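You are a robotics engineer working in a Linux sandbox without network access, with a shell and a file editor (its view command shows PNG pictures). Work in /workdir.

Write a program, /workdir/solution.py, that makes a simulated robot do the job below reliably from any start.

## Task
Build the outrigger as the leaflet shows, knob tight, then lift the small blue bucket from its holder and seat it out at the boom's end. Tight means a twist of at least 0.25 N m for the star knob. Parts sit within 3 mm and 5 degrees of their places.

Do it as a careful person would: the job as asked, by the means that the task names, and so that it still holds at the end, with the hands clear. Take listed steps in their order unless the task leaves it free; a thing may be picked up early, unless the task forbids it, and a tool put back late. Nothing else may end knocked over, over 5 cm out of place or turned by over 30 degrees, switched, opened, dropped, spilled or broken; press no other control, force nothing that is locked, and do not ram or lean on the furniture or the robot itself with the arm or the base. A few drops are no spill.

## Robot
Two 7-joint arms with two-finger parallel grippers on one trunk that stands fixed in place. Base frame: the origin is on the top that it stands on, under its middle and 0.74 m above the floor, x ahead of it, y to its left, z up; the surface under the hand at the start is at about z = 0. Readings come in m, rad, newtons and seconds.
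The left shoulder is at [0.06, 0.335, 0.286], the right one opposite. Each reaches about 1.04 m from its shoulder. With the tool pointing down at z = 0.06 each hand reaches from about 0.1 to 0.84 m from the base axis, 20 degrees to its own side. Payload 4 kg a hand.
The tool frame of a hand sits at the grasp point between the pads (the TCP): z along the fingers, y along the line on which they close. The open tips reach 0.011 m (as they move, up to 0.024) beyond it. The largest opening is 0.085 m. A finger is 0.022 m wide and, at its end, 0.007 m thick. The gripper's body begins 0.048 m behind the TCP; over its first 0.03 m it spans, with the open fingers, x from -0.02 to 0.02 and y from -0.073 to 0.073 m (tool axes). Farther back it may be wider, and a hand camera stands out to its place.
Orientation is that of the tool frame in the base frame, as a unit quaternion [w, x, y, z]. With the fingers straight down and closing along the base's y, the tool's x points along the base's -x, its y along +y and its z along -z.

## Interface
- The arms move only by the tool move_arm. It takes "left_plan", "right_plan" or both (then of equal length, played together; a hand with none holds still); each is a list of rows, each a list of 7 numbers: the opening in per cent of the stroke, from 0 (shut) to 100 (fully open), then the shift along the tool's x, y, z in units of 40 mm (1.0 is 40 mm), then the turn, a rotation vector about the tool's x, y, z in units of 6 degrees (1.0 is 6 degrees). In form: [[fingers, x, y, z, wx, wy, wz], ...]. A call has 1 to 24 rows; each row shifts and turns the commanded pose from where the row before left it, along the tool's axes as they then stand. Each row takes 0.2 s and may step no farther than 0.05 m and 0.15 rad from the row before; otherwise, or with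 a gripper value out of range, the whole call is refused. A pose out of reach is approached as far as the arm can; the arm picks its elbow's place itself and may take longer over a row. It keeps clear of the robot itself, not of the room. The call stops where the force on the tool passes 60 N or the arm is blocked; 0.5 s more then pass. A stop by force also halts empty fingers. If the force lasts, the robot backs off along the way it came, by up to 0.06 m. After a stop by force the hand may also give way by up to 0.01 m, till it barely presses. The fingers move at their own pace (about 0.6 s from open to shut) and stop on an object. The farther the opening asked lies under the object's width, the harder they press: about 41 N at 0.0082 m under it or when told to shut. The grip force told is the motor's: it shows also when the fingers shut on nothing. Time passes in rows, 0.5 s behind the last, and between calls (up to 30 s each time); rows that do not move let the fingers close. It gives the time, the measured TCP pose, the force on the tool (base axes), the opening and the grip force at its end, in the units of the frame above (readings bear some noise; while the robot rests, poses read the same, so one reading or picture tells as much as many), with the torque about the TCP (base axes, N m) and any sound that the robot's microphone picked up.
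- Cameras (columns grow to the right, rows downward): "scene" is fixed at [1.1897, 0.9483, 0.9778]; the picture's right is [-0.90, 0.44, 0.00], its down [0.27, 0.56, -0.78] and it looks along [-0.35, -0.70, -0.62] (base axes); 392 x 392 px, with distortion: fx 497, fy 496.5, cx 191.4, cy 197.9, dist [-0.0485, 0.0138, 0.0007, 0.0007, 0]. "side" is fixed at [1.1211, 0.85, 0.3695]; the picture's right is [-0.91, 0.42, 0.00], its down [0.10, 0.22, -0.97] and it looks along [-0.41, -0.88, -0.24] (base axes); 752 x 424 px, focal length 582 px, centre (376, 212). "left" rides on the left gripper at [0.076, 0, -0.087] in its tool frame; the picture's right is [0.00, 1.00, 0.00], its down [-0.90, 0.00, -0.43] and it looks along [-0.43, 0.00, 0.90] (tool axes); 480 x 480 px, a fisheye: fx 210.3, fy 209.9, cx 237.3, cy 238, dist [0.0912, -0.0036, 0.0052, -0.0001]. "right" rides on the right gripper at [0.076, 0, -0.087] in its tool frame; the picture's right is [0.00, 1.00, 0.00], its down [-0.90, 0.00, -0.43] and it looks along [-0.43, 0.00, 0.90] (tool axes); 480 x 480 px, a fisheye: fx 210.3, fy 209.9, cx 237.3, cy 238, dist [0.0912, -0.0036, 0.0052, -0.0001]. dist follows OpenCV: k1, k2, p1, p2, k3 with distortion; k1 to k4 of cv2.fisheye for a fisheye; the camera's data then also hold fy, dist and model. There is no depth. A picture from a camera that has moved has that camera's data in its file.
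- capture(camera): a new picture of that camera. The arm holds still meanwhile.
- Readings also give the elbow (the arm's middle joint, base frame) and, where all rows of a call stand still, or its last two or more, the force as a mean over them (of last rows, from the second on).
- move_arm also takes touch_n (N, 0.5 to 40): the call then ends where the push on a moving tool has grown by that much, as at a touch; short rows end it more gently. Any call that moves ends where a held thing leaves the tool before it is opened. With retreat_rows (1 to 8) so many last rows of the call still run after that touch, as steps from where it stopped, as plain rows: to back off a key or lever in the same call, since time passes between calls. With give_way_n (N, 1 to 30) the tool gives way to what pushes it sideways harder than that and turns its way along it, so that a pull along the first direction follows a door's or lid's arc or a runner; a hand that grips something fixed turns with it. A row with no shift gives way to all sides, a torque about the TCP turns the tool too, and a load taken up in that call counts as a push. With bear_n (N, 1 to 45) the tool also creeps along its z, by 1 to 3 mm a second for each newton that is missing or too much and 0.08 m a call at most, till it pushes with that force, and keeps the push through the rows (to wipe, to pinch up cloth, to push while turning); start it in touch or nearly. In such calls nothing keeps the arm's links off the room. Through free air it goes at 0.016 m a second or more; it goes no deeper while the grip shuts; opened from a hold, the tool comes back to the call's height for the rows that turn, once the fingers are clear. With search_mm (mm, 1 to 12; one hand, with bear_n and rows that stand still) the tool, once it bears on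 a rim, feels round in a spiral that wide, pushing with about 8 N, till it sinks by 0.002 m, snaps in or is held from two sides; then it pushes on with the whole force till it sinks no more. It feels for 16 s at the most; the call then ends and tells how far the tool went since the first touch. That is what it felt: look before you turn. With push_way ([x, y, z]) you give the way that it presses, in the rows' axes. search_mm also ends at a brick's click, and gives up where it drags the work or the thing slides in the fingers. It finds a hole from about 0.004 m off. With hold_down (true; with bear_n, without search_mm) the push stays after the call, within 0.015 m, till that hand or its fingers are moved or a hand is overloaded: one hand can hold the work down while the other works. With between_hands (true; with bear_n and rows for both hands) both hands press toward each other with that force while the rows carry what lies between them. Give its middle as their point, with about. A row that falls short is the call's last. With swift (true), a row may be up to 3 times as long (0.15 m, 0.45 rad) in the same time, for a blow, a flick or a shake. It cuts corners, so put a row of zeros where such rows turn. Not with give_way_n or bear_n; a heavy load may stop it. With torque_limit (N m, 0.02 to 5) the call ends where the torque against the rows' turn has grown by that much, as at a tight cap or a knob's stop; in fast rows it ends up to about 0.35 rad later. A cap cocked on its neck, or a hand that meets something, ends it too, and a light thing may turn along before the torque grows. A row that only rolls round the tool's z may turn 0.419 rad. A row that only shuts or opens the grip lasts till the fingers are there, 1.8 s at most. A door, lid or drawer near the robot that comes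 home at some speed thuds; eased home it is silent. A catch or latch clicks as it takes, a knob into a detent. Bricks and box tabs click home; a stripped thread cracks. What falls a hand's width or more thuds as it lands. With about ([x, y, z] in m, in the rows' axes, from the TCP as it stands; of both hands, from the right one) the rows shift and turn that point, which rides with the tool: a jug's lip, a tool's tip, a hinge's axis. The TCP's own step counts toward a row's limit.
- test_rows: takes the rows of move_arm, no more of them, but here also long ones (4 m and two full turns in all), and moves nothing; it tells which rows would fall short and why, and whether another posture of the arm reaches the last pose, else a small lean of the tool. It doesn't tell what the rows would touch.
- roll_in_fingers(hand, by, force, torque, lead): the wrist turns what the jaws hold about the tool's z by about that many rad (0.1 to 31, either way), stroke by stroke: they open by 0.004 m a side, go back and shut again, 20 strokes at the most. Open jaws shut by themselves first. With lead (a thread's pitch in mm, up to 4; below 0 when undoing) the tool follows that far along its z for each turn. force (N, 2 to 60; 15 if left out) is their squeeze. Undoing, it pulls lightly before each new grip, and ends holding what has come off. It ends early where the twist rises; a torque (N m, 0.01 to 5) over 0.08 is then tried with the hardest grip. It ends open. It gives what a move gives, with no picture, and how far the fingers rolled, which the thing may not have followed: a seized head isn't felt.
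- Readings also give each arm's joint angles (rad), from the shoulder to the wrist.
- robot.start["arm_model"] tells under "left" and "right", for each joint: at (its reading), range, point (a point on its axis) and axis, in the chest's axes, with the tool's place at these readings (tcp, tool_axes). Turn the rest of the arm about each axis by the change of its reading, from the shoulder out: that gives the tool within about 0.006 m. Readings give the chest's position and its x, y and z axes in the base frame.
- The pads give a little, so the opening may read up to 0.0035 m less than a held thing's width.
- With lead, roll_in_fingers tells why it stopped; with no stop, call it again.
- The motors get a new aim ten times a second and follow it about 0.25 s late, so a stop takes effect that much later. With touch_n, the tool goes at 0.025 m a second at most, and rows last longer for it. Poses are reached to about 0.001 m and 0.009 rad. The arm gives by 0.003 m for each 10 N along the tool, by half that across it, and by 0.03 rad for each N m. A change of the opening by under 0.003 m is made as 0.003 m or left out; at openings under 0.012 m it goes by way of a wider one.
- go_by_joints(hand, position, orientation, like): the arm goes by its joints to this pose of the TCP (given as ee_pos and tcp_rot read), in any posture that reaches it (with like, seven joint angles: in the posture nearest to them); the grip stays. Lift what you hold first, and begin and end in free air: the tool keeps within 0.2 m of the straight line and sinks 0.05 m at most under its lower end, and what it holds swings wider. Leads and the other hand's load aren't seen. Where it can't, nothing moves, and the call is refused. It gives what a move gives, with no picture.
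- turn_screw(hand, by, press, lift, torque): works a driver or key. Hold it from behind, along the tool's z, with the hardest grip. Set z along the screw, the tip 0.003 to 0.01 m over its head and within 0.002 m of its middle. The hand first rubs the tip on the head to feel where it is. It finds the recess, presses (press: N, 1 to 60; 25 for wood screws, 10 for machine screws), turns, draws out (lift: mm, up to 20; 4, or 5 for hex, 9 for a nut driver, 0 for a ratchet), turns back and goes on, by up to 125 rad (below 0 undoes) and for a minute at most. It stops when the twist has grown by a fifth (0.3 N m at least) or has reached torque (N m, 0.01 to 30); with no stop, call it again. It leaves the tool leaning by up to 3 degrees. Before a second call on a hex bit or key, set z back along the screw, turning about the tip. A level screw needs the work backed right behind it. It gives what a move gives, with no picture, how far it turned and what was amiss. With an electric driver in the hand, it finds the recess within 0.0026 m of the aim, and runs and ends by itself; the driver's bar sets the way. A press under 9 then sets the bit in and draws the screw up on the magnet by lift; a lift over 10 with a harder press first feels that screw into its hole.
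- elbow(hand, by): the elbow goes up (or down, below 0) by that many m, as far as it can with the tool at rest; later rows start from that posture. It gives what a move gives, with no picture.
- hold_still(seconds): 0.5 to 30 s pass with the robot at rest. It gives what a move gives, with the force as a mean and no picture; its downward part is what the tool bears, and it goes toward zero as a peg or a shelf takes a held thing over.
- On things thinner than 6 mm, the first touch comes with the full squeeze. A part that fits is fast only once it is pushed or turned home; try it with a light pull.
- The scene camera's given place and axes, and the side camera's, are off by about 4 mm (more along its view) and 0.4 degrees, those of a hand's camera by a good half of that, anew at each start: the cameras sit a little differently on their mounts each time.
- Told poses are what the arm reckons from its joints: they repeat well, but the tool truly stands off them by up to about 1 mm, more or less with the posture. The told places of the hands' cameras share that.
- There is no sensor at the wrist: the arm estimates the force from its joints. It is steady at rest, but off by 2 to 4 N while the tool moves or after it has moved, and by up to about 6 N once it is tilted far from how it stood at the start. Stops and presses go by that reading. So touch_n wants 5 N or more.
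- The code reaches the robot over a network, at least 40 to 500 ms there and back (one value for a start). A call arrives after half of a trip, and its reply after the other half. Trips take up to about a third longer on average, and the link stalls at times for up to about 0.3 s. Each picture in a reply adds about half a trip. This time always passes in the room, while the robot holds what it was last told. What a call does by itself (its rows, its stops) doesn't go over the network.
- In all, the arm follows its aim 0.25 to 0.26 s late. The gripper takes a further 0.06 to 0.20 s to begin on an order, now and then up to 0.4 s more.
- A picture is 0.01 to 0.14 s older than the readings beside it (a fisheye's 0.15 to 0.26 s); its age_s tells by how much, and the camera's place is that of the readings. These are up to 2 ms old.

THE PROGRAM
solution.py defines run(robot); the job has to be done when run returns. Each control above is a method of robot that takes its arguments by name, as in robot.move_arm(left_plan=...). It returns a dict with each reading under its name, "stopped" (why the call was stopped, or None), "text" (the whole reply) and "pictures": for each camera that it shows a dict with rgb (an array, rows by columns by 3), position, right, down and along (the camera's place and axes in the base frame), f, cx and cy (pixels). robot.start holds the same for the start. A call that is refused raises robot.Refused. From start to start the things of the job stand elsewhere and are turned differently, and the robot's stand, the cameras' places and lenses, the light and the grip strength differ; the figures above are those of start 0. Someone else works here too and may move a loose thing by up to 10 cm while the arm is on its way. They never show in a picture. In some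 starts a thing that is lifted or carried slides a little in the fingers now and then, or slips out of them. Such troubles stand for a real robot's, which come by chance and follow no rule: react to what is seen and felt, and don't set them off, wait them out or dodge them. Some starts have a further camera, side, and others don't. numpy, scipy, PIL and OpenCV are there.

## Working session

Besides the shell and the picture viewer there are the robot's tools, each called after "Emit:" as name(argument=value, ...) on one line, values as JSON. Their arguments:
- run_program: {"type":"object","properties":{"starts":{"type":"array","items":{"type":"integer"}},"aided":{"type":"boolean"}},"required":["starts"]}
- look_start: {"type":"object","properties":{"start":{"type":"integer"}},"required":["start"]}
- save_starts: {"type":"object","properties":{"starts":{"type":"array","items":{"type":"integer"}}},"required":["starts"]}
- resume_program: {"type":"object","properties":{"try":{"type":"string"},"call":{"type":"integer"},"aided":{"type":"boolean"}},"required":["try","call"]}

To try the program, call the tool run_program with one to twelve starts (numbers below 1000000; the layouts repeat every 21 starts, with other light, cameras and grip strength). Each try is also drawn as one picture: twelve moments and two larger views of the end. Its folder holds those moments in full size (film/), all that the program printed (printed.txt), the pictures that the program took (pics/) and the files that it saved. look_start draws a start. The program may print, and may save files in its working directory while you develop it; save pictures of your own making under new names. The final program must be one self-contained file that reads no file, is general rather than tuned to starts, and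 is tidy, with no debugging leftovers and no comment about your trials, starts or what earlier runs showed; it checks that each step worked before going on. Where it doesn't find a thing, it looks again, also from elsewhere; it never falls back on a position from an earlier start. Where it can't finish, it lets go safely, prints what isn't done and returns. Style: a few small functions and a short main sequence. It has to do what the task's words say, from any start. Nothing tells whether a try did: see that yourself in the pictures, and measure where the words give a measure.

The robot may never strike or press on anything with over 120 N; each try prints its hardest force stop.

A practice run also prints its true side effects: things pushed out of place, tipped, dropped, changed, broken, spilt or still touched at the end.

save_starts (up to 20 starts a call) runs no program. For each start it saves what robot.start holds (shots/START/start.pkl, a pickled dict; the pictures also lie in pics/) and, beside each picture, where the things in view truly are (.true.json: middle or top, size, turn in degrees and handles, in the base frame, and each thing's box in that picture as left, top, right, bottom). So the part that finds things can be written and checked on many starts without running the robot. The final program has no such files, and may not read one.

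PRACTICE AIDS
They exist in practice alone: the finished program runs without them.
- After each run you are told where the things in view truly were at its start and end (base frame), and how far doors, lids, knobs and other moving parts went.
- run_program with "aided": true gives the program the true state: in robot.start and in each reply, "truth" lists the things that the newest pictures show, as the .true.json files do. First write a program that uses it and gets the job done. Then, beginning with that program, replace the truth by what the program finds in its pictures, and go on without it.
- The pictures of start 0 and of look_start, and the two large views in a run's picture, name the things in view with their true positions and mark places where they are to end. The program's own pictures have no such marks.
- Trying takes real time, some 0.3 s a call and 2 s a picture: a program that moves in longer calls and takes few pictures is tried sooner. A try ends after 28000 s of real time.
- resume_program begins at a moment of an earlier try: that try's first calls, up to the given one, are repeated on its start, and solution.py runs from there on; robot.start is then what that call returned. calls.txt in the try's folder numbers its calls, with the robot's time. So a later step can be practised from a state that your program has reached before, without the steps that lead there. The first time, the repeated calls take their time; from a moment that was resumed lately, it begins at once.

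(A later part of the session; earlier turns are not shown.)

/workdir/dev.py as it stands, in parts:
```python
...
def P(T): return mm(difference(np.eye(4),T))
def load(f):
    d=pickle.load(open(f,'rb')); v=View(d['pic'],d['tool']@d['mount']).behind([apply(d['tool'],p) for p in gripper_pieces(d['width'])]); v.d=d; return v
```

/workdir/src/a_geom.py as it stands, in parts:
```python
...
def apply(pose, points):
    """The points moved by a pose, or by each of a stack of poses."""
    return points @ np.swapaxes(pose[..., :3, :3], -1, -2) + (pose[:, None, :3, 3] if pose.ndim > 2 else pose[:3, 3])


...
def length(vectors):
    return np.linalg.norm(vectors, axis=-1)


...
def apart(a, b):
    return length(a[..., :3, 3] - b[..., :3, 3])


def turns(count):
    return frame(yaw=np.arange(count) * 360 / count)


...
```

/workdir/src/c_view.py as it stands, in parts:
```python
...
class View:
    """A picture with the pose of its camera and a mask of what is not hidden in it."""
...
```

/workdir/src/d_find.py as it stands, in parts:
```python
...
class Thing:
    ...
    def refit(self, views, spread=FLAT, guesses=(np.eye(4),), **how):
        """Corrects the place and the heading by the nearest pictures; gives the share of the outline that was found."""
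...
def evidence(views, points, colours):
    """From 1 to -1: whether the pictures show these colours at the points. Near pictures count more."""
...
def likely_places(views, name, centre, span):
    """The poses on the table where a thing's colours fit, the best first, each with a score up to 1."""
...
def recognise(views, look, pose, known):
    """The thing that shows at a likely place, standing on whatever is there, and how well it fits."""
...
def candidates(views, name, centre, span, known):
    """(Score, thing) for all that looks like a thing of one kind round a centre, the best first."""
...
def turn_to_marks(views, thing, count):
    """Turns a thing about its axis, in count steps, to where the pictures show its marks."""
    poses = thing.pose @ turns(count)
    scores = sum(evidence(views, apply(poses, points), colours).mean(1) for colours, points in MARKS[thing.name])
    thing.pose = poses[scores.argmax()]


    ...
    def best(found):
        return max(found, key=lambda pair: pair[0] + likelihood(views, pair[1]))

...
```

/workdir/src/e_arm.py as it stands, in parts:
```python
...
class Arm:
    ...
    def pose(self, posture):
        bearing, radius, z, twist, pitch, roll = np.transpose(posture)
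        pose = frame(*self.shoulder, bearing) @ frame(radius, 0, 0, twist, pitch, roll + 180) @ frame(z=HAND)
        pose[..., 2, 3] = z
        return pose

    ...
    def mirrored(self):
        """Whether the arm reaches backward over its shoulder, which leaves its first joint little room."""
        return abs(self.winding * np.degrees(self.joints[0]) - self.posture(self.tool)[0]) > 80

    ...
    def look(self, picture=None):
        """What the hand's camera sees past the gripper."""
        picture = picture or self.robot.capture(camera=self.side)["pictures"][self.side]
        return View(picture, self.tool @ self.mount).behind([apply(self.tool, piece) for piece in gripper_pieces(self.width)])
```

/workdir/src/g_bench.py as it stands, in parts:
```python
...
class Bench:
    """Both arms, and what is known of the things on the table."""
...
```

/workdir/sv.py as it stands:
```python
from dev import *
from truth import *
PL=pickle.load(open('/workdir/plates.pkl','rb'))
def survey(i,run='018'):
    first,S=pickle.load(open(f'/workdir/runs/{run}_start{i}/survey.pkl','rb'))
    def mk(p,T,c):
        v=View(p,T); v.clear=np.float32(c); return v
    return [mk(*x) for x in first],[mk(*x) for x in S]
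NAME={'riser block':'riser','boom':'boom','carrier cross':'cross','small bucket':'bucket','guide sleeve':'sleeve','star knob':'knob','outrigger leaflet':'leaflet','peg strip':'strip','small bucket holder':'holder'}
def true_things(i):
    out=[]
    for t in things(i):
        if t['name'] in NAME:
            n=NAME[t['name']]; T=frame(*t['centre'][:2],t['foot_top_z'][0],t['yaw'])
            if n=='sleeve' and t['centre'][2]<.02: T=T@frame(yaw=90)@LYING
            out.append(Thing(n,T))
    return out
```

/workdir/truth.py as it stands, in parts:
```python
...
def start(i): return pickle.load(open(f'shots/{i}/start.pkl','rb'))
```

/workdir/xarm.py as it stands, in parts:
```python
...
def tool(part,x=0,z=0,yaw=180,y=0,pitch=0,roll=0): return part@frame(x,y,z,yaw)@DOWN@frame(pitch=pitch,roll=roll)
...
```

View /workdir/v/a.png

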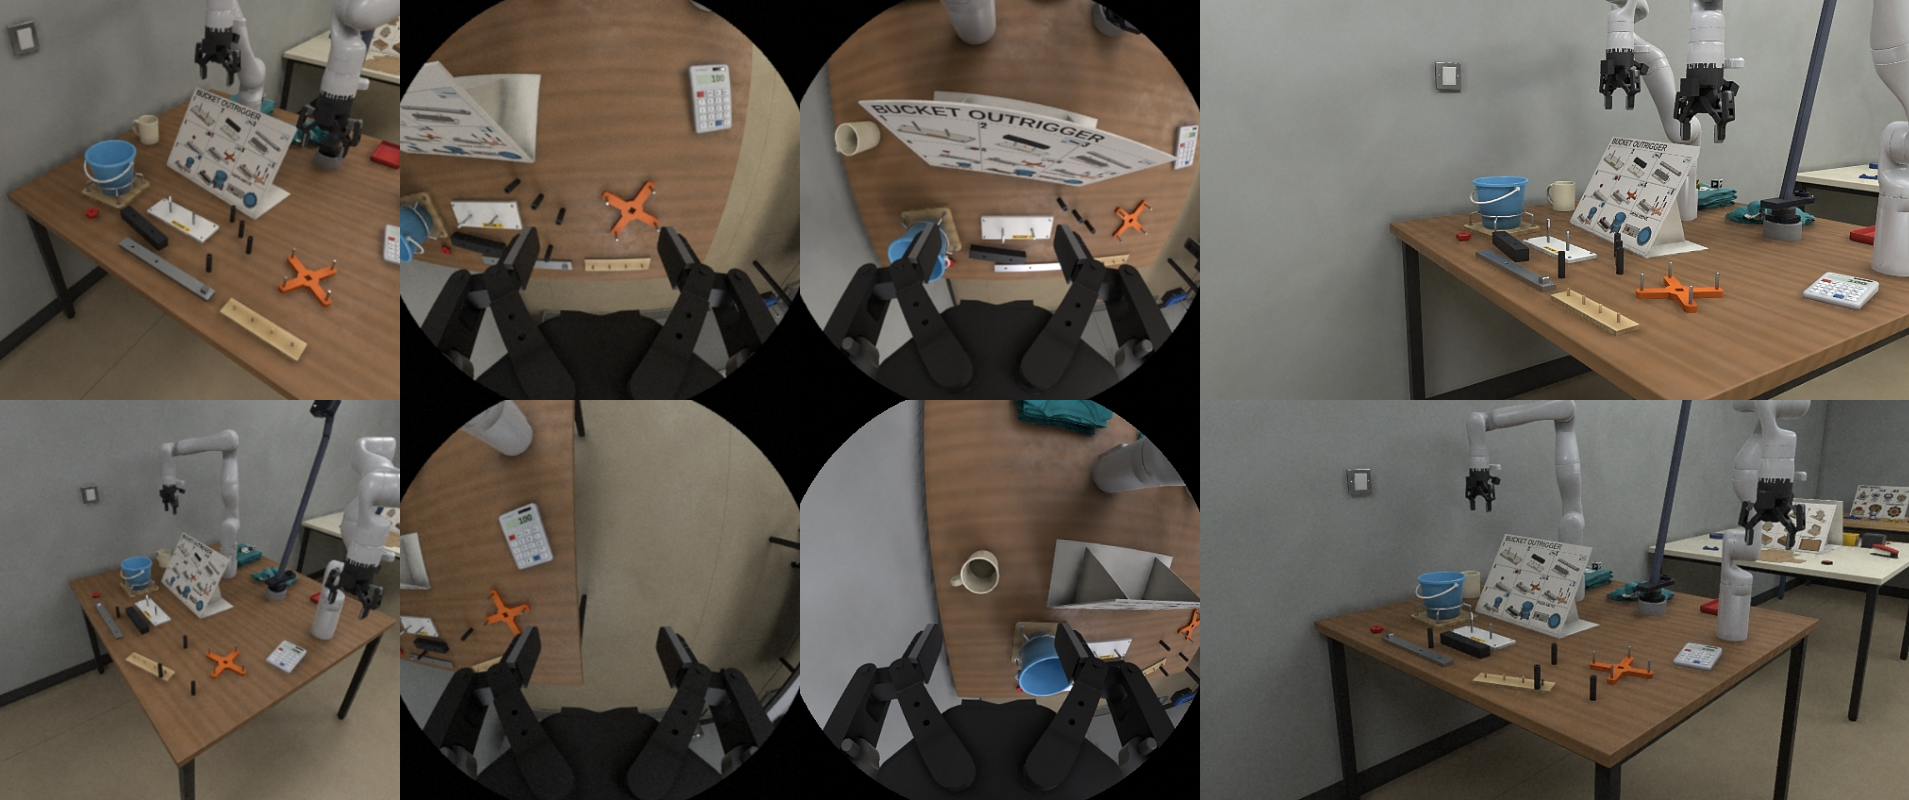

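Emit:
save_starts(starts=[2016,2017,2018,2019,2020,2021,2022,2023,2024,2025,2026,2027,2028,2029,2030,2031,2032,2033,2034,2035])

```text
shots/2016: start.pkl, pics/000_scene.true.json, pics/000_right.true.json, pics/000_left.true.json, pics/000_side.true.json
shots/2017: start.pkl, pics/000_scene.true.json, pics/000_right.true.json, pics/000_left.true.json, pics/000_side.true.json
shots/2018: start.pkl, pics/000_scene.true.json, pics/000_right.true.json, pics/000_left.true.json, pics/000_side.true.json
shots/2019: start.pkl, pics/000_scene.true.json, pics/000_right.true.json, pics/000_left.true.json, pics/000_side.true.json
shots/2020: start.pkl, pics/000_scene.true.json, pics/000_right.true.json, pics/000_left.true.json, pics/000_side.true.json
shots/2021: start.pkl, pics/000_scene.true.json, pics/000_right.true.json, pics/000_left.true.json, pics/000_side.true.json
shots/2022: start.pkl, pics/000_scene.true.json, pics/000_right.true.json, pics/000_left.true.json, pics/000_side.true.json
shots/2023: start.pkl, pics/000_scene.true.json, pics/000_right.true.json, pics/000_left.true.json, pics/000_side.true.json
shots/2024: start.pkl, pics/000_scene.true.json, pics/000_right.true.json, pics/000_left.true.json, pics/000_side.true.json
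shots/2025: start.pkl, pics/000_scene.true.json, pics/000_right.true.json, pics/000_left.true.json, pics/000_side.true.json
shots/2026: start.pkl, pics/000_scene.true.json, pics/000_right.true.json, pics/000_left.true.json, pics/000_side.true.json
shots/2027: start.pkl, pics/000_scene.true.json, pics/000_right.true.json, pics/000_left.true.json, pics/000_side.true.json
shots/2028: start.pkl, pics/000_scene.true.json, pics/000_right.true.json, pics/000_left.true.json, pics/000_side.true.json
shots/2029: start.pkl, pics/000_scene.true.json, pics/000_right.true.json, pics/000_left.true.json, pics/000_side.true.json
shots/2030: start.pkl, pics/000_scene.true.json, pics/000_right.true.json, pics/000_left.true.json, pics/000_side.true.json
shots/2031: start.pkl, pics/000_scene.true.json, pics/000_right.true.json, pics/000_left.true.json, pics/000_side.true.json
shots/2032: start.pkl, pics/000_scene.true.json, pics/000_right.true.json, pics/000_left.true.json, pics/000_side.true.json
shots/2033: start.pkl, pics/000_scene.true.json, pics/000_right.true.json, pics/000_left.true.json, pics/000_side.true.json
shots/2034: start.pkl, pics/000_scene.true.json, pics/000_right.true.json, pics/000_left.true.json, pics/000_side.true.json
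shots/2035: start.pkl, pics/000_scene.true.json, pics/000_right.true.json, pics/000_left.true.json, pics/000_side.true.json
```

Emit:
save_starts(starts=[2036,2037,2038,2039,2040,2041,2042,2043,2044,2045,2046,2047,2048,2049,2050,2051,2052,2053,2054,2055])

```text
shots/2036: start.pkl, pics/000_scene.true.json, pics/000_right.true.json, pics/000_left.true.json, pics/000_side.true.json
shots/2037: start.pkl, pics/000_scene.true.json, pics/000_right.true.json, pics/000_left.true.json, pics/000_side.true.json
shots/2038: start.pkl, pics/000_scene.true.json, pics/000_right.true.json, pics/000_left.true.json, pics/000_side.true.json
shots/2039: start.pkl, pics/000_scene.true.json, pics/000_right.true.json, pics/000_left.true.json, pics/000_side.true.json
shots/2040: start.pkl, pics/000_scene.true.json, pics/000_right.true.json, pics/000_left.true.json, pics/000_side.true.json
shots/2041: start.pkl, pics/000_scene.true.json, pics/000_right.true.json, pics/000_left.true.json, pics/000_side.true.json
shots/2042: start.pkl, pics/000_scene.true.json, pics/000_right.true.json, pics/000_left.true.json, pics/000_side.true.json
shots/2043: start.pkl, pics/000_scene.true.json, pics/000_right.true.json, pics/000_left.true.json, pics/000_side.true.json
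shots/2044: start.pkl, pics/000_scene.true.json, pics/000_right.true.json, pics/000_left.true.json, pics/000_side.true.json
shots/2045: start.pkl, pics/000_scene.true.json, pics/000_right.true.json, pics/000_left.true.json, pics/000_side.true.json
shots/2046: start.pkl, pics/000_scene.true.json, pics/000_right.true.json, pics/000_left.true.json, pics/000_side.true.json
shots/2047: start.pkl, pics/000_scene.true.json, pics/000_right.true.json, pics/000_left.true.json, pics/000_side.true.json
shots/2048: start.pkl, pics/000_scene.true.json, pics/000_right.true.json, pics/000_left.true.json, pics/000_side.true.json
shots/2049: start.pkl, pics/000_scene.true.json, pics/000_right.true.json, pics/000_left.true.json, pics/000_side.true.json
shots/2050: start.pkl, pics/000_scene.true.json, pics/000_right.true.json, pics/000_left.true.json, pics/000_side.true.json
shots/2051: start.pkl, pics/000_scene.true.json, pics/000_right.true.json, pics/000_left.true.json, pics/000_side.true.json
shots/2052: start.pkl, pics/000_scene.true.json, pics/000_right.true.json, pics/000_left.true.json, pics/000_side.true.json
shots/2053: start.pkl, pics/000_scene.true.json, pics/000_right.true.json, pics/000_left.true.json, pics/000_side.true.json
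shots/2054: start.pkl, pics/000_scene.true.json, pics/000_right.true.json, pics/000_left.true.json, pics/000_side.true.json
shots/2055: start.pkl, pics/000_scene.true.json, pics/000_right.true.json, pics/000_left.true.json, pics/000_side.true.json
```

Emit:
save_starts(starts=[2056,2057,2058,2059,2060,2061,2062,2063,2064,2065,2066,2067,2068,2069,2070,2071,2072,2073,2074,2075])

```text
shots/2056: start.pkl, pics/000_scene.true.json, pics/000_right.true.json, pics/000_left.true.json, pics/000_side.true.json
shots/2057: start.pkl, pics/000_scene.true.json, pics/000_right.true.json, pics/000_left.true.json, pics/000_side.true.json
shots/2058: start.pkl, pics/000_scene.true.json, pics/000_right.true.json, pics/000_left.true.json, pics/000_side.true.json
shots/2059: start.pkl, pics/000_scene.true.json, pics/000_right.true.json, pics/000_left.true.json, pics/000_side.true.json
shots/2060: start.pkl, pics/000_scene.true.json, pics/000_right.true.json, pics/000_left.true.json, pics/000_side.true.json
shots/2061: start.pkl, pics/000_scene.true.json, pics/000_right.true.json, pics/000_left.true.json, pics/000_side.true.json
shots/2062: start.pkl, pics/000_scene.true.json, pics/000_right.true.json, pics/000_left.true.json, pics/000_side.true.json
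shots/2063: start.pkl, pics/000_scene.true.json, pics/000_right.true.json, pics/000_left.true.json, pics/000_side.true.json
shots/2064: start.pkl, pics/000_scene.true.json, pics/000_right.true.json, pics/000_left.true.json, pics/000_side.true.json
shots/2065: start.pkl, pics/000_scene.true.json, pics/000_right.true.json, pics/000_left.true.json, pics/000_side.true.json
shots/2066: start.pkl, pics/000_scene.true.json, pics/000_right.true.json, pics/000_left.true.json, pics/000_side.true.json
shots/2067: start.pkl, pics/000_scene.true.json, pics/000_right.true.json, pics/000_left.true.json, pics/000_side.true.json
shots/2068: start.pkl, pics/000_scene.true.json, pics/000_right.true.json, pics/000_left.true.json, pics/000_side.true.json
shots/2069: start.pkl, pics/000_scene.true.json, pics/000_right.true.json, pics/000_left.true.json, pics/000_side.true.json
shots/2070: start.pkl, pics/000_scene.true.json, pics/000_right.true.json, pics/000_left.true.json, pics/000_side.true.json
shots/2071: start.pkl, pics/000_scene.true.json, pics/000_right.true.json, pics/000_left.true.json, pics/000_side.true.json
shots/2072: start.pkl, pics/000_scene.true.json, pics/000_right.true.json, pics/000_left.true.json, pics/000_side.true.json
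shots/2073: start.pkl, pics/000_scene.true.json, pics/000_right.true.json, pics/000_left.true.json, pics/000_side.true.json
shots/2074: start.pkl, pics/000_scene.true.json, pics/000_right.true.json, pics/000_left.true.json, pics/000_side.true.json
shots/2075: start.pkl, pics/000_scene.true.json, pics/000_right.true.json, pics/000_left.true.json, pics/000_side.true.json
```

```bash
cd /workdir && cat truth.py && cat > t60.py <<'EOF'
# start phase on saved starts: plate candidates
from sv import *
class R:
    class Refused(Exception): pass
def bench(i):
    r=R(); r.start=pickle.load(open(f'/workdir/shots/{i}/start.pkl','rb')); return Bench(r)
def start_views(b):
    pictures, hands = b.robot.start["pictures"], [arm.side for arm in b.arms]
    return [arm.look(pictures[arm.side]) for arm in b.arms] + [View(pictures[key]) for key in pictures if key not in hands]
ALL=sorted(int(d) for d in os.listdir('/workdir/shots') if d.isdigit())
if __name__=='__main__':
  for i in ALL[int(sys.argv[1])::2]:
    b=bench(i); V=start_views(b); C=candidates(V,'plate',(0.4,0),0.85,b.fixtures)
    good=[(s,t) for s,t in C if apart(t.pose,PL[i%21])<.03]; bad=[(s,t) for s,t in C if apart(t.pose,PL[i%21])>=.03]
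    if good: turn_to_marks(V,good[0][1],2)
    print(i,i%21,len(V),'good',[f'{s:.2f} {P(inv(PL[i%21])@t.pose)[[0,1,5]].round()}' for s,t in good[:1]],'bad',[f'{s:.2f} {t.pose[:2,3].round(2)}' for s,t in bad[:1]],[(a.tool[:3,3].round(2).tolist(),int(a.mirrored())) for a in b.arms],flush=True)
EOF
(python3 t60.py 0 > v/a0.txt & python3 t60.py 1 > v/a1.txt; wait); sort -k2,2n -k1,1n v/a0.txt v/a1.txt | tr -d "'" | sed 's/  */ /g; s/\. / /g' | cut -c1-150
```

```text
import json, glob, pickle, numpy as np
def things(i):
    out={}
    for f in glob.glob(f'shots/{i}/pics/*.true.json'):
        for t in json.load(open(f))['things']:
            out[(t['name'],tuple(t['centre']))]=t
    return list(out.values())
def start(i): return pickle.load(open(f'shots/{i}/start.pkl','rb'))
0 0 4 good [0.64 [ 0 0 -0.]] bad [0.25 [ 0.61 -0.17]] [([0.42, 0.18, 0.37], 0), ([0.5, -0.22, 0.3], 0)]
21 0 4 good [0.57 [ 0 2 -0.]] bad [0.00 [-0.29 -0.7 ]] [([0.44, 0.14, 0.29], 0), ([0.42, -0.18, 0.37], 0)]
2016 0 4 good [0.43 [-2 1 -0.]] bad [0.17 [ 0.6 -0.27]] [([0.44, 0.13, 0.27], 0), ([0.38, -0.25, 0.37], 1)]
2037 0 4 good [0.57 [-0 3 -0.]] bad [0.26 [ 0.6 -0.17]] [([0.44, 0.12, 0.33], 0), ([0.49, -0.23, 0.3], 0)]
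2058 0 4 good [0.54 [-0 3 -0.]] bad [0.19 [ 0.6 -0.27]] [([0.42, 0.18, 0.32], 0), ([0.48, -0.26, 0.31], 0)]
1 1 4 good [0.55 [-0 -0 -0.]] bad [0.23 [ 0.48 -0.05]] [([0.42, 0.19, 0.33], 0), ([0.43, -0.17, 0.28], 0)]
22 1 4 good [0.48 [-0 -1 0.]] bad [0.15 [ 0.46 -0.03]] [([0.36, 0.12, 0.37], 0), ([0.43, -0.15, 0.32], 0)]
2017 1 4 good [0.66 [-1 -1 -0.]] bad [0.19 [ 0.56 -0.13]] [([0.48, 0.26, 0.32], 0), ([0.43, -0.15, 0.32], 0)]
2038 1 4 good [0.63 [ 0 -1 0.]] bad [0.22 [ 0.48 -0.05]] [([0.5, 0.21, 0.29], 0), ([0.43, -0.16, 0.35], 0)]
2059 1 4 good [0.60 [-1 -2 0.]] bad [0.24 [ 0.48 -0.04]] [([0.42, 0.19, 0.35], 0), ([0.43, -0.17, 0.36], 0)]
2 2 4 good [0.49 [ 0 -1 0.]] bad [0.16 [ 0.48 -0.05]] [([0.54, 0.37, 0.29], 0), ([0.45, -0.1, 0.32], 0)]
23 2 4 good [0.59 [-1 0 0.]] bad [0.23 [ 0.48 -0.05]] [([0.38, 0.26, 0.36], 1), ([0.45, -0.11, 0.31], 0)]
2018 2 4 good [0.64 [1 0 0.]] bad [0.20 [ 0.48 -0.05]] [([0.4, 0.22, 0.37], 0), ([0.44, -0.12, 0.28], 0)]
2039 2 4 good [0.35 [-2 1 -0.]] bad [0.13 [ 0.55 -0.12]] [([0.47, 0.27, 0.27], 0), ([0.46, -0.06, 0.27], 0)]
2060 2 4 good [0.68 [1 0 0.]] bad [0.28 [ 0.49 -0.05]] [([0.46, 0.29, 0.27], 0), ([0.37, -0.05, 0.3], 0)]
3 3 4 good [0.71 [-0 -0 0.]] bad [0.33 [ 0.6 -0.25]] [([0.45, 0.11, 0.28], 0), ([0.37, -0.28, 0.35], 1)]
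24 3 4 good [0.58 [ 0 -1 -0.]] bad [0.23 [ 0.6 -0.26]] [([0.54, 0.08, 0.32], 0), ([0.48, -0.25, 0.31], 0)]
1011 3 4 good [0.37 [-2 2 -0.]] bad [0.19 [-0.01 0.3 ]] [([0.35, 0.53, 0.35], 0), ([0.27, -0.61, 0.35], 0)]
2019 3 4 good [0.63 [-0 1 -0.]] bad [0.27 [ 0.6 -0.26]] [([0.36, 0.11, 0.38], 0), ([0.45, -0.31, 0.28], 0)]
2040 3 4 good [0.58 [-1 2 0.]] bad [0.26 [ 0.6 -0.17]] [([0.37, 0.08, 0.34], 0), ([0.38, -0.27, 0.33], 1)]
2061 3 4 good [0.34 [ 1 -3 -1.]] bad [0.16 [ 0.61 -0.17]] [([0.45, 0.08, 0.31], 0), ([0.27, -0.61, 0.37], 0)]
4 4 4 good [0.33 [ 1 -1 -0.]] bad [0.23 [-0 -0.58]] [([0.54, 0.37, 0.28], 0), ([0.36, -0.09, 0.35], 0)]
25 4 4 good [0.34 [ 1 2 -0.]] bad [0.27 [-0.11 0.12]] [([0.46, 0.29, 0.31], 1), ([0.45, -0.1, 0.32], 0)]
2020 4 4 good [0.60 [ 0 -0 -0.]] bad [0.21 [ 0.48 -0.05]] [([0.38, 0.26, 0.33], 0), ([0.37, -0.09, 0.36], 0)]
2041 4 4 good [0.51 [ 2 2 -0.]] bad [0.18 [ 0.48 -0.05]] [([0.41, 0.21, 0.36], 0), ([0.37, -0.06, 0.31], 0)]
2062 4 4 good [0.34 [ 2 1 -0.]] bad [0.02 [-0.14 0.41]] [([0.54, 0.36, 0.27], 0), ([0.37, -0.08, 0.37], 0)]
5 5 4 good [0.34 [-0 -1 -0.]] bad [0.15 [ 0.37 -0.2 ]] [([0.46, -0.0, 0.38], 0), ([0.44, -0.5, 0.27], 0)]
26 5 4 good [0.43 [ 1 1 -0.]] bad [0.21 [-0.18 0.43]] [([0.54, 0.04, 0.32], 0), ([0.5, -0.5, 0.34], 0)]
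2021 5 4 good [0.66 [0 1 0.]] bad [0.39 [0.99 0.64]] [([0.46, -0.03, 0.38], 0), ([0.43, -0.47, 0.31], 0)]
2042 5 4 good [0.61 [ 1 1 -0.]] bad [0.24 [0 0.34]] [([0.54, 0.0, 0.32], 0), ([0.42, -0.46, 0.29], 0)]
2063 5 4 good [0.51 [ 1 1 -0.]] bad [0.17 [ 0.31 -0.27]] [([0.54, -0.03, 0.28], 0), ([0.34, -0.31, 0.37], 1)]
6 6 4 good [0.44 [0 1 0.]] bad [0.20 [ 0.6 -0.25]] [([0.45, 0.12, 0.3], 0), ([0.47, -0.27, 0.33], 0)]
27 6 4 good [0.48 [ 0 2 -0.]] bad [0.21 [ 0.6 -0.25]] [([0.45, 0.09, 0.3], 0), ([0.48, -0.25, 0.31], 0)]
2022 6 4 good [0.70 [1 2 0.]] bad [0.34 [ 0.6 -0.25]] [([0.44, 0.13, 0.33], 0), ([0.39, -0.25, 0.36], 1)]
2043 6 4 good [0.53 [ 1 1 -0.]] bad [0.22 [ 0.6 -0.18]] [([0.45, 0.07, 0.38], 0), ([0.37, -0.27, 0.35], 1)]
2064 6 4 good [0.72 [-2 1 -0.]] bad [0.33 [ 0.61 -0.26]] [([0.37, 0.07, 0.38], 0), ([0.45, -0.3, 0.3], 0)]
7 7 4 good [0.55 [ 0 2 -0.]] bad [0.22 [ 0.6 -0.17]] [([0.37, 0.08, 0.34], 0), ([0.47, -0.27, 0.27], 0)]
28 7 4 good [0.47 [1 0 0.]] bad [0.20 [ 0.6 -0.27]] [([0.45, 0.08, 0.34], 0), ([0.36, -0.28, 0.37], 1)]
1015 7 4 good [0.35 [ 0 -2 0.]] bad [0.41 [0.01 0.3 ]] [([0.45, 0.1, 0.3], 0), ([0.37, -0.28, 0.36], 1)]
2023 7 4 good [0.52 [ 1 -1 -1.]] bad [0.34 [-0.01 0.3 ]] [([0.45, 0.08, 0.34], 0), ([0.46, -0.29, 0.36], 0)]
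2044 7 4 good [0.38 [ 3 -0 0.]] bad [0.23 [-0.36 -0.39]] [([0.44, 0.12, 0.3], 0), ([0.45, -0.3, 0.3], 0)]
2065 7 4 good [0.40 [ 0 -0 -0.]] bad [0.00 [0.01 0.29]] [([0.45, 0.11, 0.29], 0), ([0.37, -0.27, 0.33], 1)]
8 8 4 good [0.68 [-0 0 -0.]] bad [0.34 [ 0.3 -0.63]] [([0.46, -0.06, 0.38], 0), ([0.21, -0.78, 0.3], 0)]
29 8 4 good [0.50 [-1 1 0.]] bad [0.16 [ 0.31 -0.61]] [([0.45, -0.08, 0.36], 0), ([0.17, -0.66, 0.32], 0)]
2024 8 4 good [0.74 [ 2 0 -0.]] bad [0.26 [ 0.31 -0.62]] [([0.46, -0.02, 0.38], 0), ([0.45, -0.5, 0.28], 0)]
2045 8 4 good [0.64 [ 1 -0 -0.]] bad [0.25 [0.02 0.37]] [([0.46, -0.06, 0.38], 0), ([0.48, -0.57, 0.29], 0)]
2066 8 4 good [0.47 [ 2 -1 0.]] bad [0.21 [ 0.24 -0.69]] [([0.46, -0.01, 0.38], 0), ([0.52, -0.54, 0.27], 0)]
9 9 4 good [0.52 [ 0 -0 -0.]] bad [0.33 [ 0.02 -0.46]] [([0.47, 0.28, 0.31], 0), ([0.43, -0.15, 0.34], 0)]
30 9 4 good [0.64 [ 0 -1 0.]] bad [0.31 [ 0.54 -0.11]] [([0.33, 0.17, 0.37], 0), ([0.36, -0.1, 0.38], 0)]
2025 9 4 good [0.67 [ 1 -1 -0.]] bad [0.22 [ 0.48 -0.05]] [([0.5, 0.21, 0.27], 0), ([0.36, -0.1, 0.36], 0)]
2046 9 4 good [0.51 [ 1 -0 -0.]] bad [0.18 [ 0.48 -0.05]] [([0.34, 0.17, 0.38], 0), ([0.44, -0.14, 0.3], 0)]
2067 9 4 good [0.46 [ 1 -1 0.]] bad [0.18 [ 0.54 -0.11]] [([0.42, 0.18, 0.32], 0), ([0.37, -0.09, 0.34], 0)]
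10 10 4 good [0.71 [ 0 -0 0.]] bad [0.28 [ 0.33 -0.21]] [([0.46, -0.06, 0.38], 0), ([0.42, -0.65, 0.28], 0)]
31 10 4 good [0.58 [-0 -1 -0.]] bad [0.21 [ 0.33 -0.21]] [([0.45, -0.08, 0.31], 0), ([0.36, -0.5, 0.38], 0)]
2026 10 4 good [0.36 [ 0 -1 0.]] bad [0.16 [-0 -0.31]] [([0.45, -0.08, 0.29], 0), ([0.41, -0.55, 0.37], 0)]
2047 10 4 good [0.44 [ 1 -1 -0.]] bad [0.24 [0.85 0.13]] [([0.37, -0.07, 0.38], 0), ([0.44, -0.46, 0.33], 0)]
2068 10 4 good [0.45 [1 1 0.]] bad [0.19 [ 0.32 -0.2 ]] [([0.54, -0.03, 0.29], 0), ([0.45, -0.6, 0.28], 0)]
11 11 4 good [0.44 [-1 -2 -0.]] bad [0.13 [ 0.56 -0.13]] [([0.44, 0.15, 0.34], 0), ([0.5, -0.21, 0.28], 0)]
32 11 4 good [0.65 [-2 -3 0.]] bad [0.23 [ 0.56 -0.13]] [([0.4, 0.22, 0.28], 0), ([0.43, -0.17, 0.34], 0)]
2027 11 4 good [0.65 [-1 -4 0.]] bad [0.24 [ 0.47 -0.03]] [([0.43, 0.17, 0.36], 0), ([0.42, -0.19, 0.33], 0)]
2048 11 4 good [0.47 [-2 -2 -0.]] bad [0.17 [ 0.47 -0.04]] [([0.42, 0.19, 0.35], 0), ([0.43, -0.15, 0.36], 0)]
2069 11 4 good [0.57 [-1 -3 0.]] bad [0.20 [ 0.47 -0.04]] [([0.43, 0.16, 0.37], 0), ([0.44, -0.14, 0.29], 0)]
12 12 4 good [0.61 [ 0 0 -0.]] bad [0.21 [ 0.48 -0.05]] [([0.48, 0.25, 0.28], 0), ([0.44, -0.13, 0.32], 0)]
33 12 4 good [0.40 [ 0 -1 0.]] bad [0.27 [-0.31 -0.43]] [([0.46, 0.29, 0.29], 1), ([0.43, -0.15, 0.35], 0)]
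2028 12 4 good [0.44 [ 1 -1 0.]] bad [0.13 [ 0.48 -0.05]] [([0.5, 0.33, 0.27], 0), ([0.37, -0.08, 0.33], 0)]
2049 12 4 good [0.53 [-1 -1 0.]] bad [0.17 [ 0.56 -0.13]] [([0.39, 0.24, 0.32], 1), ([0.43, -0.15, 0.34], 0)]
2070 12 4 good [0.72 [-1 -0 0.]] bad [0.23 [ 0.47 -0.04]] [([0.49, 0.31, 0.3], 0), ([0.45, -0.11, 0.28], 0)]
13 13 4 good [0.42 [ 0 -1 -0.]] bad [0.15 [ 0.6 -0.29]] [([0.36, 0.1, 0.36], 0), ([0.42, -0.2, 0.36], 0)]
34 13 4 good [0.60 [ 2 -0 0.]] bad [0.23 [ 0.6 -0.17]] [([0.42, 0.18, 0.35], 0), ([0.42, -0.18, 0.32], 0)]
2029 13 4 good [0.59 [ 2 1 -0.]] bad [0.18 [ 0.6 -0.28]] [([0.42, 0.19, 0.35], 0), ([0.46, -0.28, 0.32], 0)]
2050 13 4 good [0.66 [0 1 0.]] bad [0.29 [0.02 0.37]] [([0.44, 0.14, 0.35], 0), ([0.42, -0.18, 0.38], 0)]
2071 13 4 good [0.54 [2 0 0.]] bad [0.24 [ 0.6 -0.17]] [([0.42, 0.19, 0.33], 0), ([0.48, -0.26, 0.33], 0)]
14 14 4 good [0.38 [ 3 -1 0.]] bad [0.19 [ 0.48 -0.05]] [([0.4, 0.23, 0.34], 0), ([0.44, -0.15, 0.35], 0)]
35 14 4 good [0.51 [-1 0 -0.]] bad [0.22 [ 0.03 -0.42]] [([0.41, 0.2, 0.37], 0), ([0.45, -0.1, 0.28], 0)]
2030 14 4 good [0.37 [ 0 1 -1.]] bad [0.14 [0.02 0.28]] [([0.49, 0.24, 0.33], 0), ([0.44, -0.14, 0.31], 0)]
2051 14 4 good [0.34 [ 1 0 -0.]] bad [0.19 [ 0.02 -0.42]] [([0.45, 0.3, 0.35], 0), ([0.43, -0.17, 0.28], 0)]
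2072 14 4 good [0.48 [-1 1 -0.]] bad [0.20 [ 0.48 -0.05]] [([0.45, 0.3, 0.29], 0), ([0.44, -0.13, 0.32], 0)]
15 15 4 good [0.48 [0 0 0.]] bad [0.18 [ 0.38 -0.16]] [([0.45, 0.09, 0.31], 0), ([0.36, -0.29, 0.35], 1)]
36 15 4 good [0.67 [ 2 1 -0.]] bad [0.33 [ 0.3 -0.15]] [([0.46, 0.05, 0.37], 0), ([0.48, -0.4, 0.28], 0)]
2031 15 4 good [0.65 [ 1 2 -0.]] bad [0.27 [ 0.38 -0.15]] [([0.37, 0.08, 0.33], 0), ([0.49, -0.48, 0.33], 0)]
2052 15 4 good [0.67 [ 2 1 -0.]] bad [0.27 [ 0.38 -0.16]] [([0.54, 0.05, 0.3], 0), ([0.42, -0.41, 0.32], 0)]
2073 15 4 good [0.59 [ 2 1 -0.]] bad [0.19 [-0.01 -0.31]] [([0.46, 0.04, 0.37], 0), ([0.3, -0.73, 0.29], 0)]
16 16 4 good [0.44 [-0 0 0.]] bad [0.15 [ 0.56 -0.13]] [([0.41, 0.2, 0.35], 0), ([0.43, -0.16, 0.35], 0)]
37 16 4 good [0.64 [-1 -2 1.]] bad [0.26 [ 0.48 -0.05]] [([0.48, 0.26, 0.34], 0), ([0.43, -0.17, 0.36], 0)]
2032 16 4 good [0.67 [-0 -0 0.]] bad [0.24 [ 0.48 -0.05]] [([0.48, 0.26, 0.35], 0), ([0.44, -0.12, 0.27], 0)]
2053 16 4 good [0.63 [-0 -1 0.]] bad [0.25 [ 0.48 -0.05]] [([0.41, 0.2, 0.33], 0), ([0.42, -0.18, 0.36], 0)]
2074 16 4 good [0.52 [-1 -2 1.]] bad [0.19 [ 0.48 -0.05]] [([0.49, 0.24, 0.31], 0), ([0.44, -0.14, 0.31], 0)]
17 17 4 good [0.50 [ 0 -1 0.]] bad [0.21 [ 0.61 -0.17]] [([0.37, 0.09, 0.37], 0), ([0.46, -0.28, 0.33], 0)]
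38 17 4 good [0.52 [ 1 1 -0.]] bad [0.18 [ 0.61 -0.27]] [([0.54, 0.07, 0.28], 0), ([0.38, -0.26, 0.36], 1)]
2033 17 4 good [0.48 [ 0 0 -0.]] bad [0.00 [-0.18 0.51]] [([0.46, 0.04, 0.38], 0), ([0.5, -0.41, 0.34], 0)]
2054 17 4 good [0.67 [ 1 1 -0.]] bad [0.27 [ 0.61 -0.27]] [([0.54, 0.07, 0.29], 0), ([0.47, -0.27, 0.33], 0)]
2075 17 4 good [0.58 [ 1 1 -0.]] bad [0.22 [ 0.61 -0.17]] [([0.36, 0.09, 0.35], 0), ([0.49, -0.4, 0.34], 0)]
18 18 4 good [0.51 [ 1 -0 -0.]] bad [0.15 [-0.03 0.3 ]] [([0.44, 0.13, 0.28], 0), ([0.35, -0.3, 0.37], 1)]
39 18 4 good [0.44 [-1 2 -0.]] bad [0.21 [0.27 0.34]] [([0.54, 0.06, 0.29], 0), ([0.45, -0.3, 0.35], 0)]
2034 18 4 good [0.36 [ 1 4 -0.]] bad [0.12 [ 0.6 -0.25]] [([0.45, 0.12, 0.31], 0), ([0.42, -0.35, 0.32], 1)]
2055 18 4 good [0.44 [ 1 2 -0.]] bad [0.20 [ 0.6 -0.16]] [([0.45, 0.09, 0.27], 0), ([0.42, -0.35, 0.33], 1)]
19 19 4 good [0.59 [ 1 -0 -0.]] bad [0.19 [ 0.49 -0.13]] [([0.44, 0.32, 0.3], 1), ([0.44, -0.12, 0.34], 0)]
2035 19 4 good [0.62 [ 1 -0 -0.]] bad [0.48 [-0.18 0.08]] [([0.46, 0.29, 0.3], 0), ([0.45, -0.09, 0.27], 0)]
2056 19 4 good [0.58 [ 1 -1 -0.]] bad [0.22 [ 0.47 -0.11]] [([0.46, 0.28, 0.28], 0), ([0.43, -0.16, 0.29], 0)]
20 20 4 good [0.37 [ 2 -4 -0.]] bad [0.00 [0 0.33]] [([0.5, 0.22, 0.29], 0), ([0.5, -0.21, 0.28], 0)]
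2036 20 4 good [0.60 [ 4 -4 0.]] bad [0.24 [ 0.6 -0.27]] [([0.42, 0.19, 0.38], 0), ([0.49, -0.23, 0.28], 0)]
2057 20 4 good [0.47 [ 1 -3 0.]] bad [0.50 [-0.02 0.34]] [([0.42, 0.18, 0.28], 0), ([0.47, -0.27, 0.34], 0)]
```

```bash
cd /workdir && cat > t61.py <<'EOF'
from t60 import *
rows=[]
for i in ALL[int(sys.argv[1])::2]:
    b=bench(i); V=start_views(b)
    for pose,score in itertools.islice(likely_places(V,'plate',(0.4,0),0.85),8):
        t,share=recognise(V,'plate',pose,[])
        lab=max(evidence(V,apply(t.pose@T,MARKS['plate'][0][1]),'yellow').mean() for T in turns(2))
        each=[copy.copy(t).refit([v],guesses=turns(2)) for v in V]
        rows.append((i,apart(t.pose,PL[i%21])<.012,apart(t.pose,PL[i%21]),score,share,lab,*each))
np.save(f'v/pl{sys.argv[1]}.npy',np.array(rows,float))
EOF
(python3 t61.py 0 & python3 t61.py 1; wait); python3 - <<'EOF'
import numpy as np
np.set_printoptions(precision=2,suppress=True,linewidth=200)
R=np.vstack([np.load(f'/workdir/v/pl{k}.npy') for k in (0,1)])
g=R[R[:,1]>0]; b=R[R[:,2]>.15]
print(len(g),len(b),len(set(g[:,0])))
for n,k in (('score',3),('share',4),('label',5)): print(n,np.percentile(g[:,k],[0,2,10,50]),np.percentile(b[:,k],[50,90,99,100]))
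print('max each',np.percentile(g[:,6:].max(1),[0,2,10,50]),np.percentile(b[:,6:].max(1),[50,90,99,100]))
print(g[np.argsort(g[:,5])[:8]]); print(b[np.argsort(-b[:,5])[:8]])
EOF
```

```text
257 314 102
score [0.43 0.47 0.59 0.66] [0.52 0.61 0.68 0.69]
share [0.18 0.22 0.45 0.64] [0.23 0.41 0.85 1.  ]
label [-0.97 -0.91 -0.71 -0.4 ] [-0.94 -0.82 -0.51 -0.15]
max each [0.91 0.94 0.96 0.98] [0.41 0.61 1.   1.  ]
[[  38.      1.      0.01    0.47    0.21   -0.97    0.9     0.95    0.99    0.95]
 [2056.      1.      0.01    0.47    0.2    -0.94    0.94    0.95    0.93    0.89]
 [1011.      1.      0.      0.66    0.5    -0.91    0.9     1.      0.97    0.91]
 [1011.      1.      0.      0.54    0.47   -0.91    0.9     1.      0.97    0.91]
 [1011.      1.      0.      0.56    0.48   -0.91    0.9     1.      0.97    0.91]
 [1011.      1.      0.      0.63    0.49   -0.91    0.9     1.      0.97    0.91]
 [1011.      1.      0.      0.75    0.49   -0.91    0.9     1.      0.97    0.91]
 [2049.      1.      0.01    0.47    0.21   -0.87    0.95    0.99    1.      0.95]]
[[1015.      0.      0.78    0.54    0.33   -0.15    0.      0.      1.      0.51]
 [2021.      0.      1.09    0.48    0.8    -0.19    0.81    0.61    0.      0.  ]
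 [1015.      0.      0.79    0.48    0.85   -0.22    0.      0.      0.99    0.17]
 [  34.      0.      0.76    0.56    0.45   -0.48    0.38    0.      0.      0.49]
 [  13.      0.      1.18    0.46    0.     -0.68    0.      0.      0.71    0.  ]
 [2016.      0.      1.06    0.54    0.     -0.69    0.      0.      0.57    0.  ]
 [2043.      0.      1.08    0.54    0.     -0.74    0.      0.      0.47    0.  ]
 [2049.      0.      1.06    0.47    1.     -0.74    0.      0.      0.28    1.  ]]
```

```bash
cd /workdir && cat > t61.py <<'EOF'
from t60 import *
rows=[]
for i in ALL[int(sys.argv[1])::2]:
    b=bench(i); V4=start_views(b)
    for V in (V4,V4[:3]):
      for pose,score in itertools.islice(likely_places(V,'plate',(0.4,0),0.85),6):
        t,share=recognise(V,'plate',pose,[])
        for T in turns(2):
            each=[Thing('plate',t.pose@T).refit([v]) for v in V]
            d=P(inv(PL[i%21])@t.pose@T)
            rows.append((i,len(V),length(d[:2]),abs(d[5]),score,np.mean(each),np.sort(each)[-2:].mean(),min(each)))
np.save(f'v/pl{sys.argv[1]}.npy',np.array(rows,float))
EOF
(python3 t61.py 0 & python3 t61.py 1; wait); python3 - <<'EOF'
import numpy as np
np.set_printoptions(precision=2,suppress=True,linewidth=200)
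R=np.vstack([np.load(f'/workdir/v/pl{k}.npy') for k in (0,1)])
for n in (4,3):
  for k,name in ((5,'mean'),(6,'top2')):
    out=[]
    for i in sorted(set(R[:,0])):
        r=R[(R[:,0]==i)&(R[:,1]==n)]; m=lambda s:r[s,k].max(initial=0); best=r[r[:,k].argmax()]
        out.append((i,m((r[:,2]<20)&(r[:,3]<10)),m((r[:,2]<20)&(r[:,3]>170)),m(r[:,2]>=20),best[2],best[3]))
    o=np.array(out); print(n,name,'true',np.percentile(o[:,1],[0,2,10,50]),'turn margin',np.percentile(o[:,1]-o[:,2],[0,2,10,50]),'ghost',np.percentile(o[:,3],[50,90,98,100]),'margin',(o[:,1]-o[:,3]).min().round(2),'err',o[:,4].max().round(1),o[:,5].max().round(1))
EOF
```

```text
4 mean true [0.8  0.86 0.89 0.93] turn margin [0.13 0.13 0.15 0.18] ghost [0.55 0.69 0.74 0.91] margin 0.06 err 17.0 8.3
4 top2 true [0.91 0.93 0.95 0.97] turn margin [0.15 0.16 0.18 0.19] ghost [0.6  0.81 0.96 0.99] margin -0.05 err 653.8 105.9
3 mean true [0.79 0.87 0.91 0.95] turn margin [0.1  0.12 0.15 0.18] ghost [0.54 0.66 0.74 0.89] margin 0.08 err 17.5 9.8
3 top2 true [0.9  0.92 0.94 0.97] turn margin [0.12 0.15 0.17 0.19] ghost [0.57 0.7  0.87 0.98] margin 0.0 err 21.3 9.8
```

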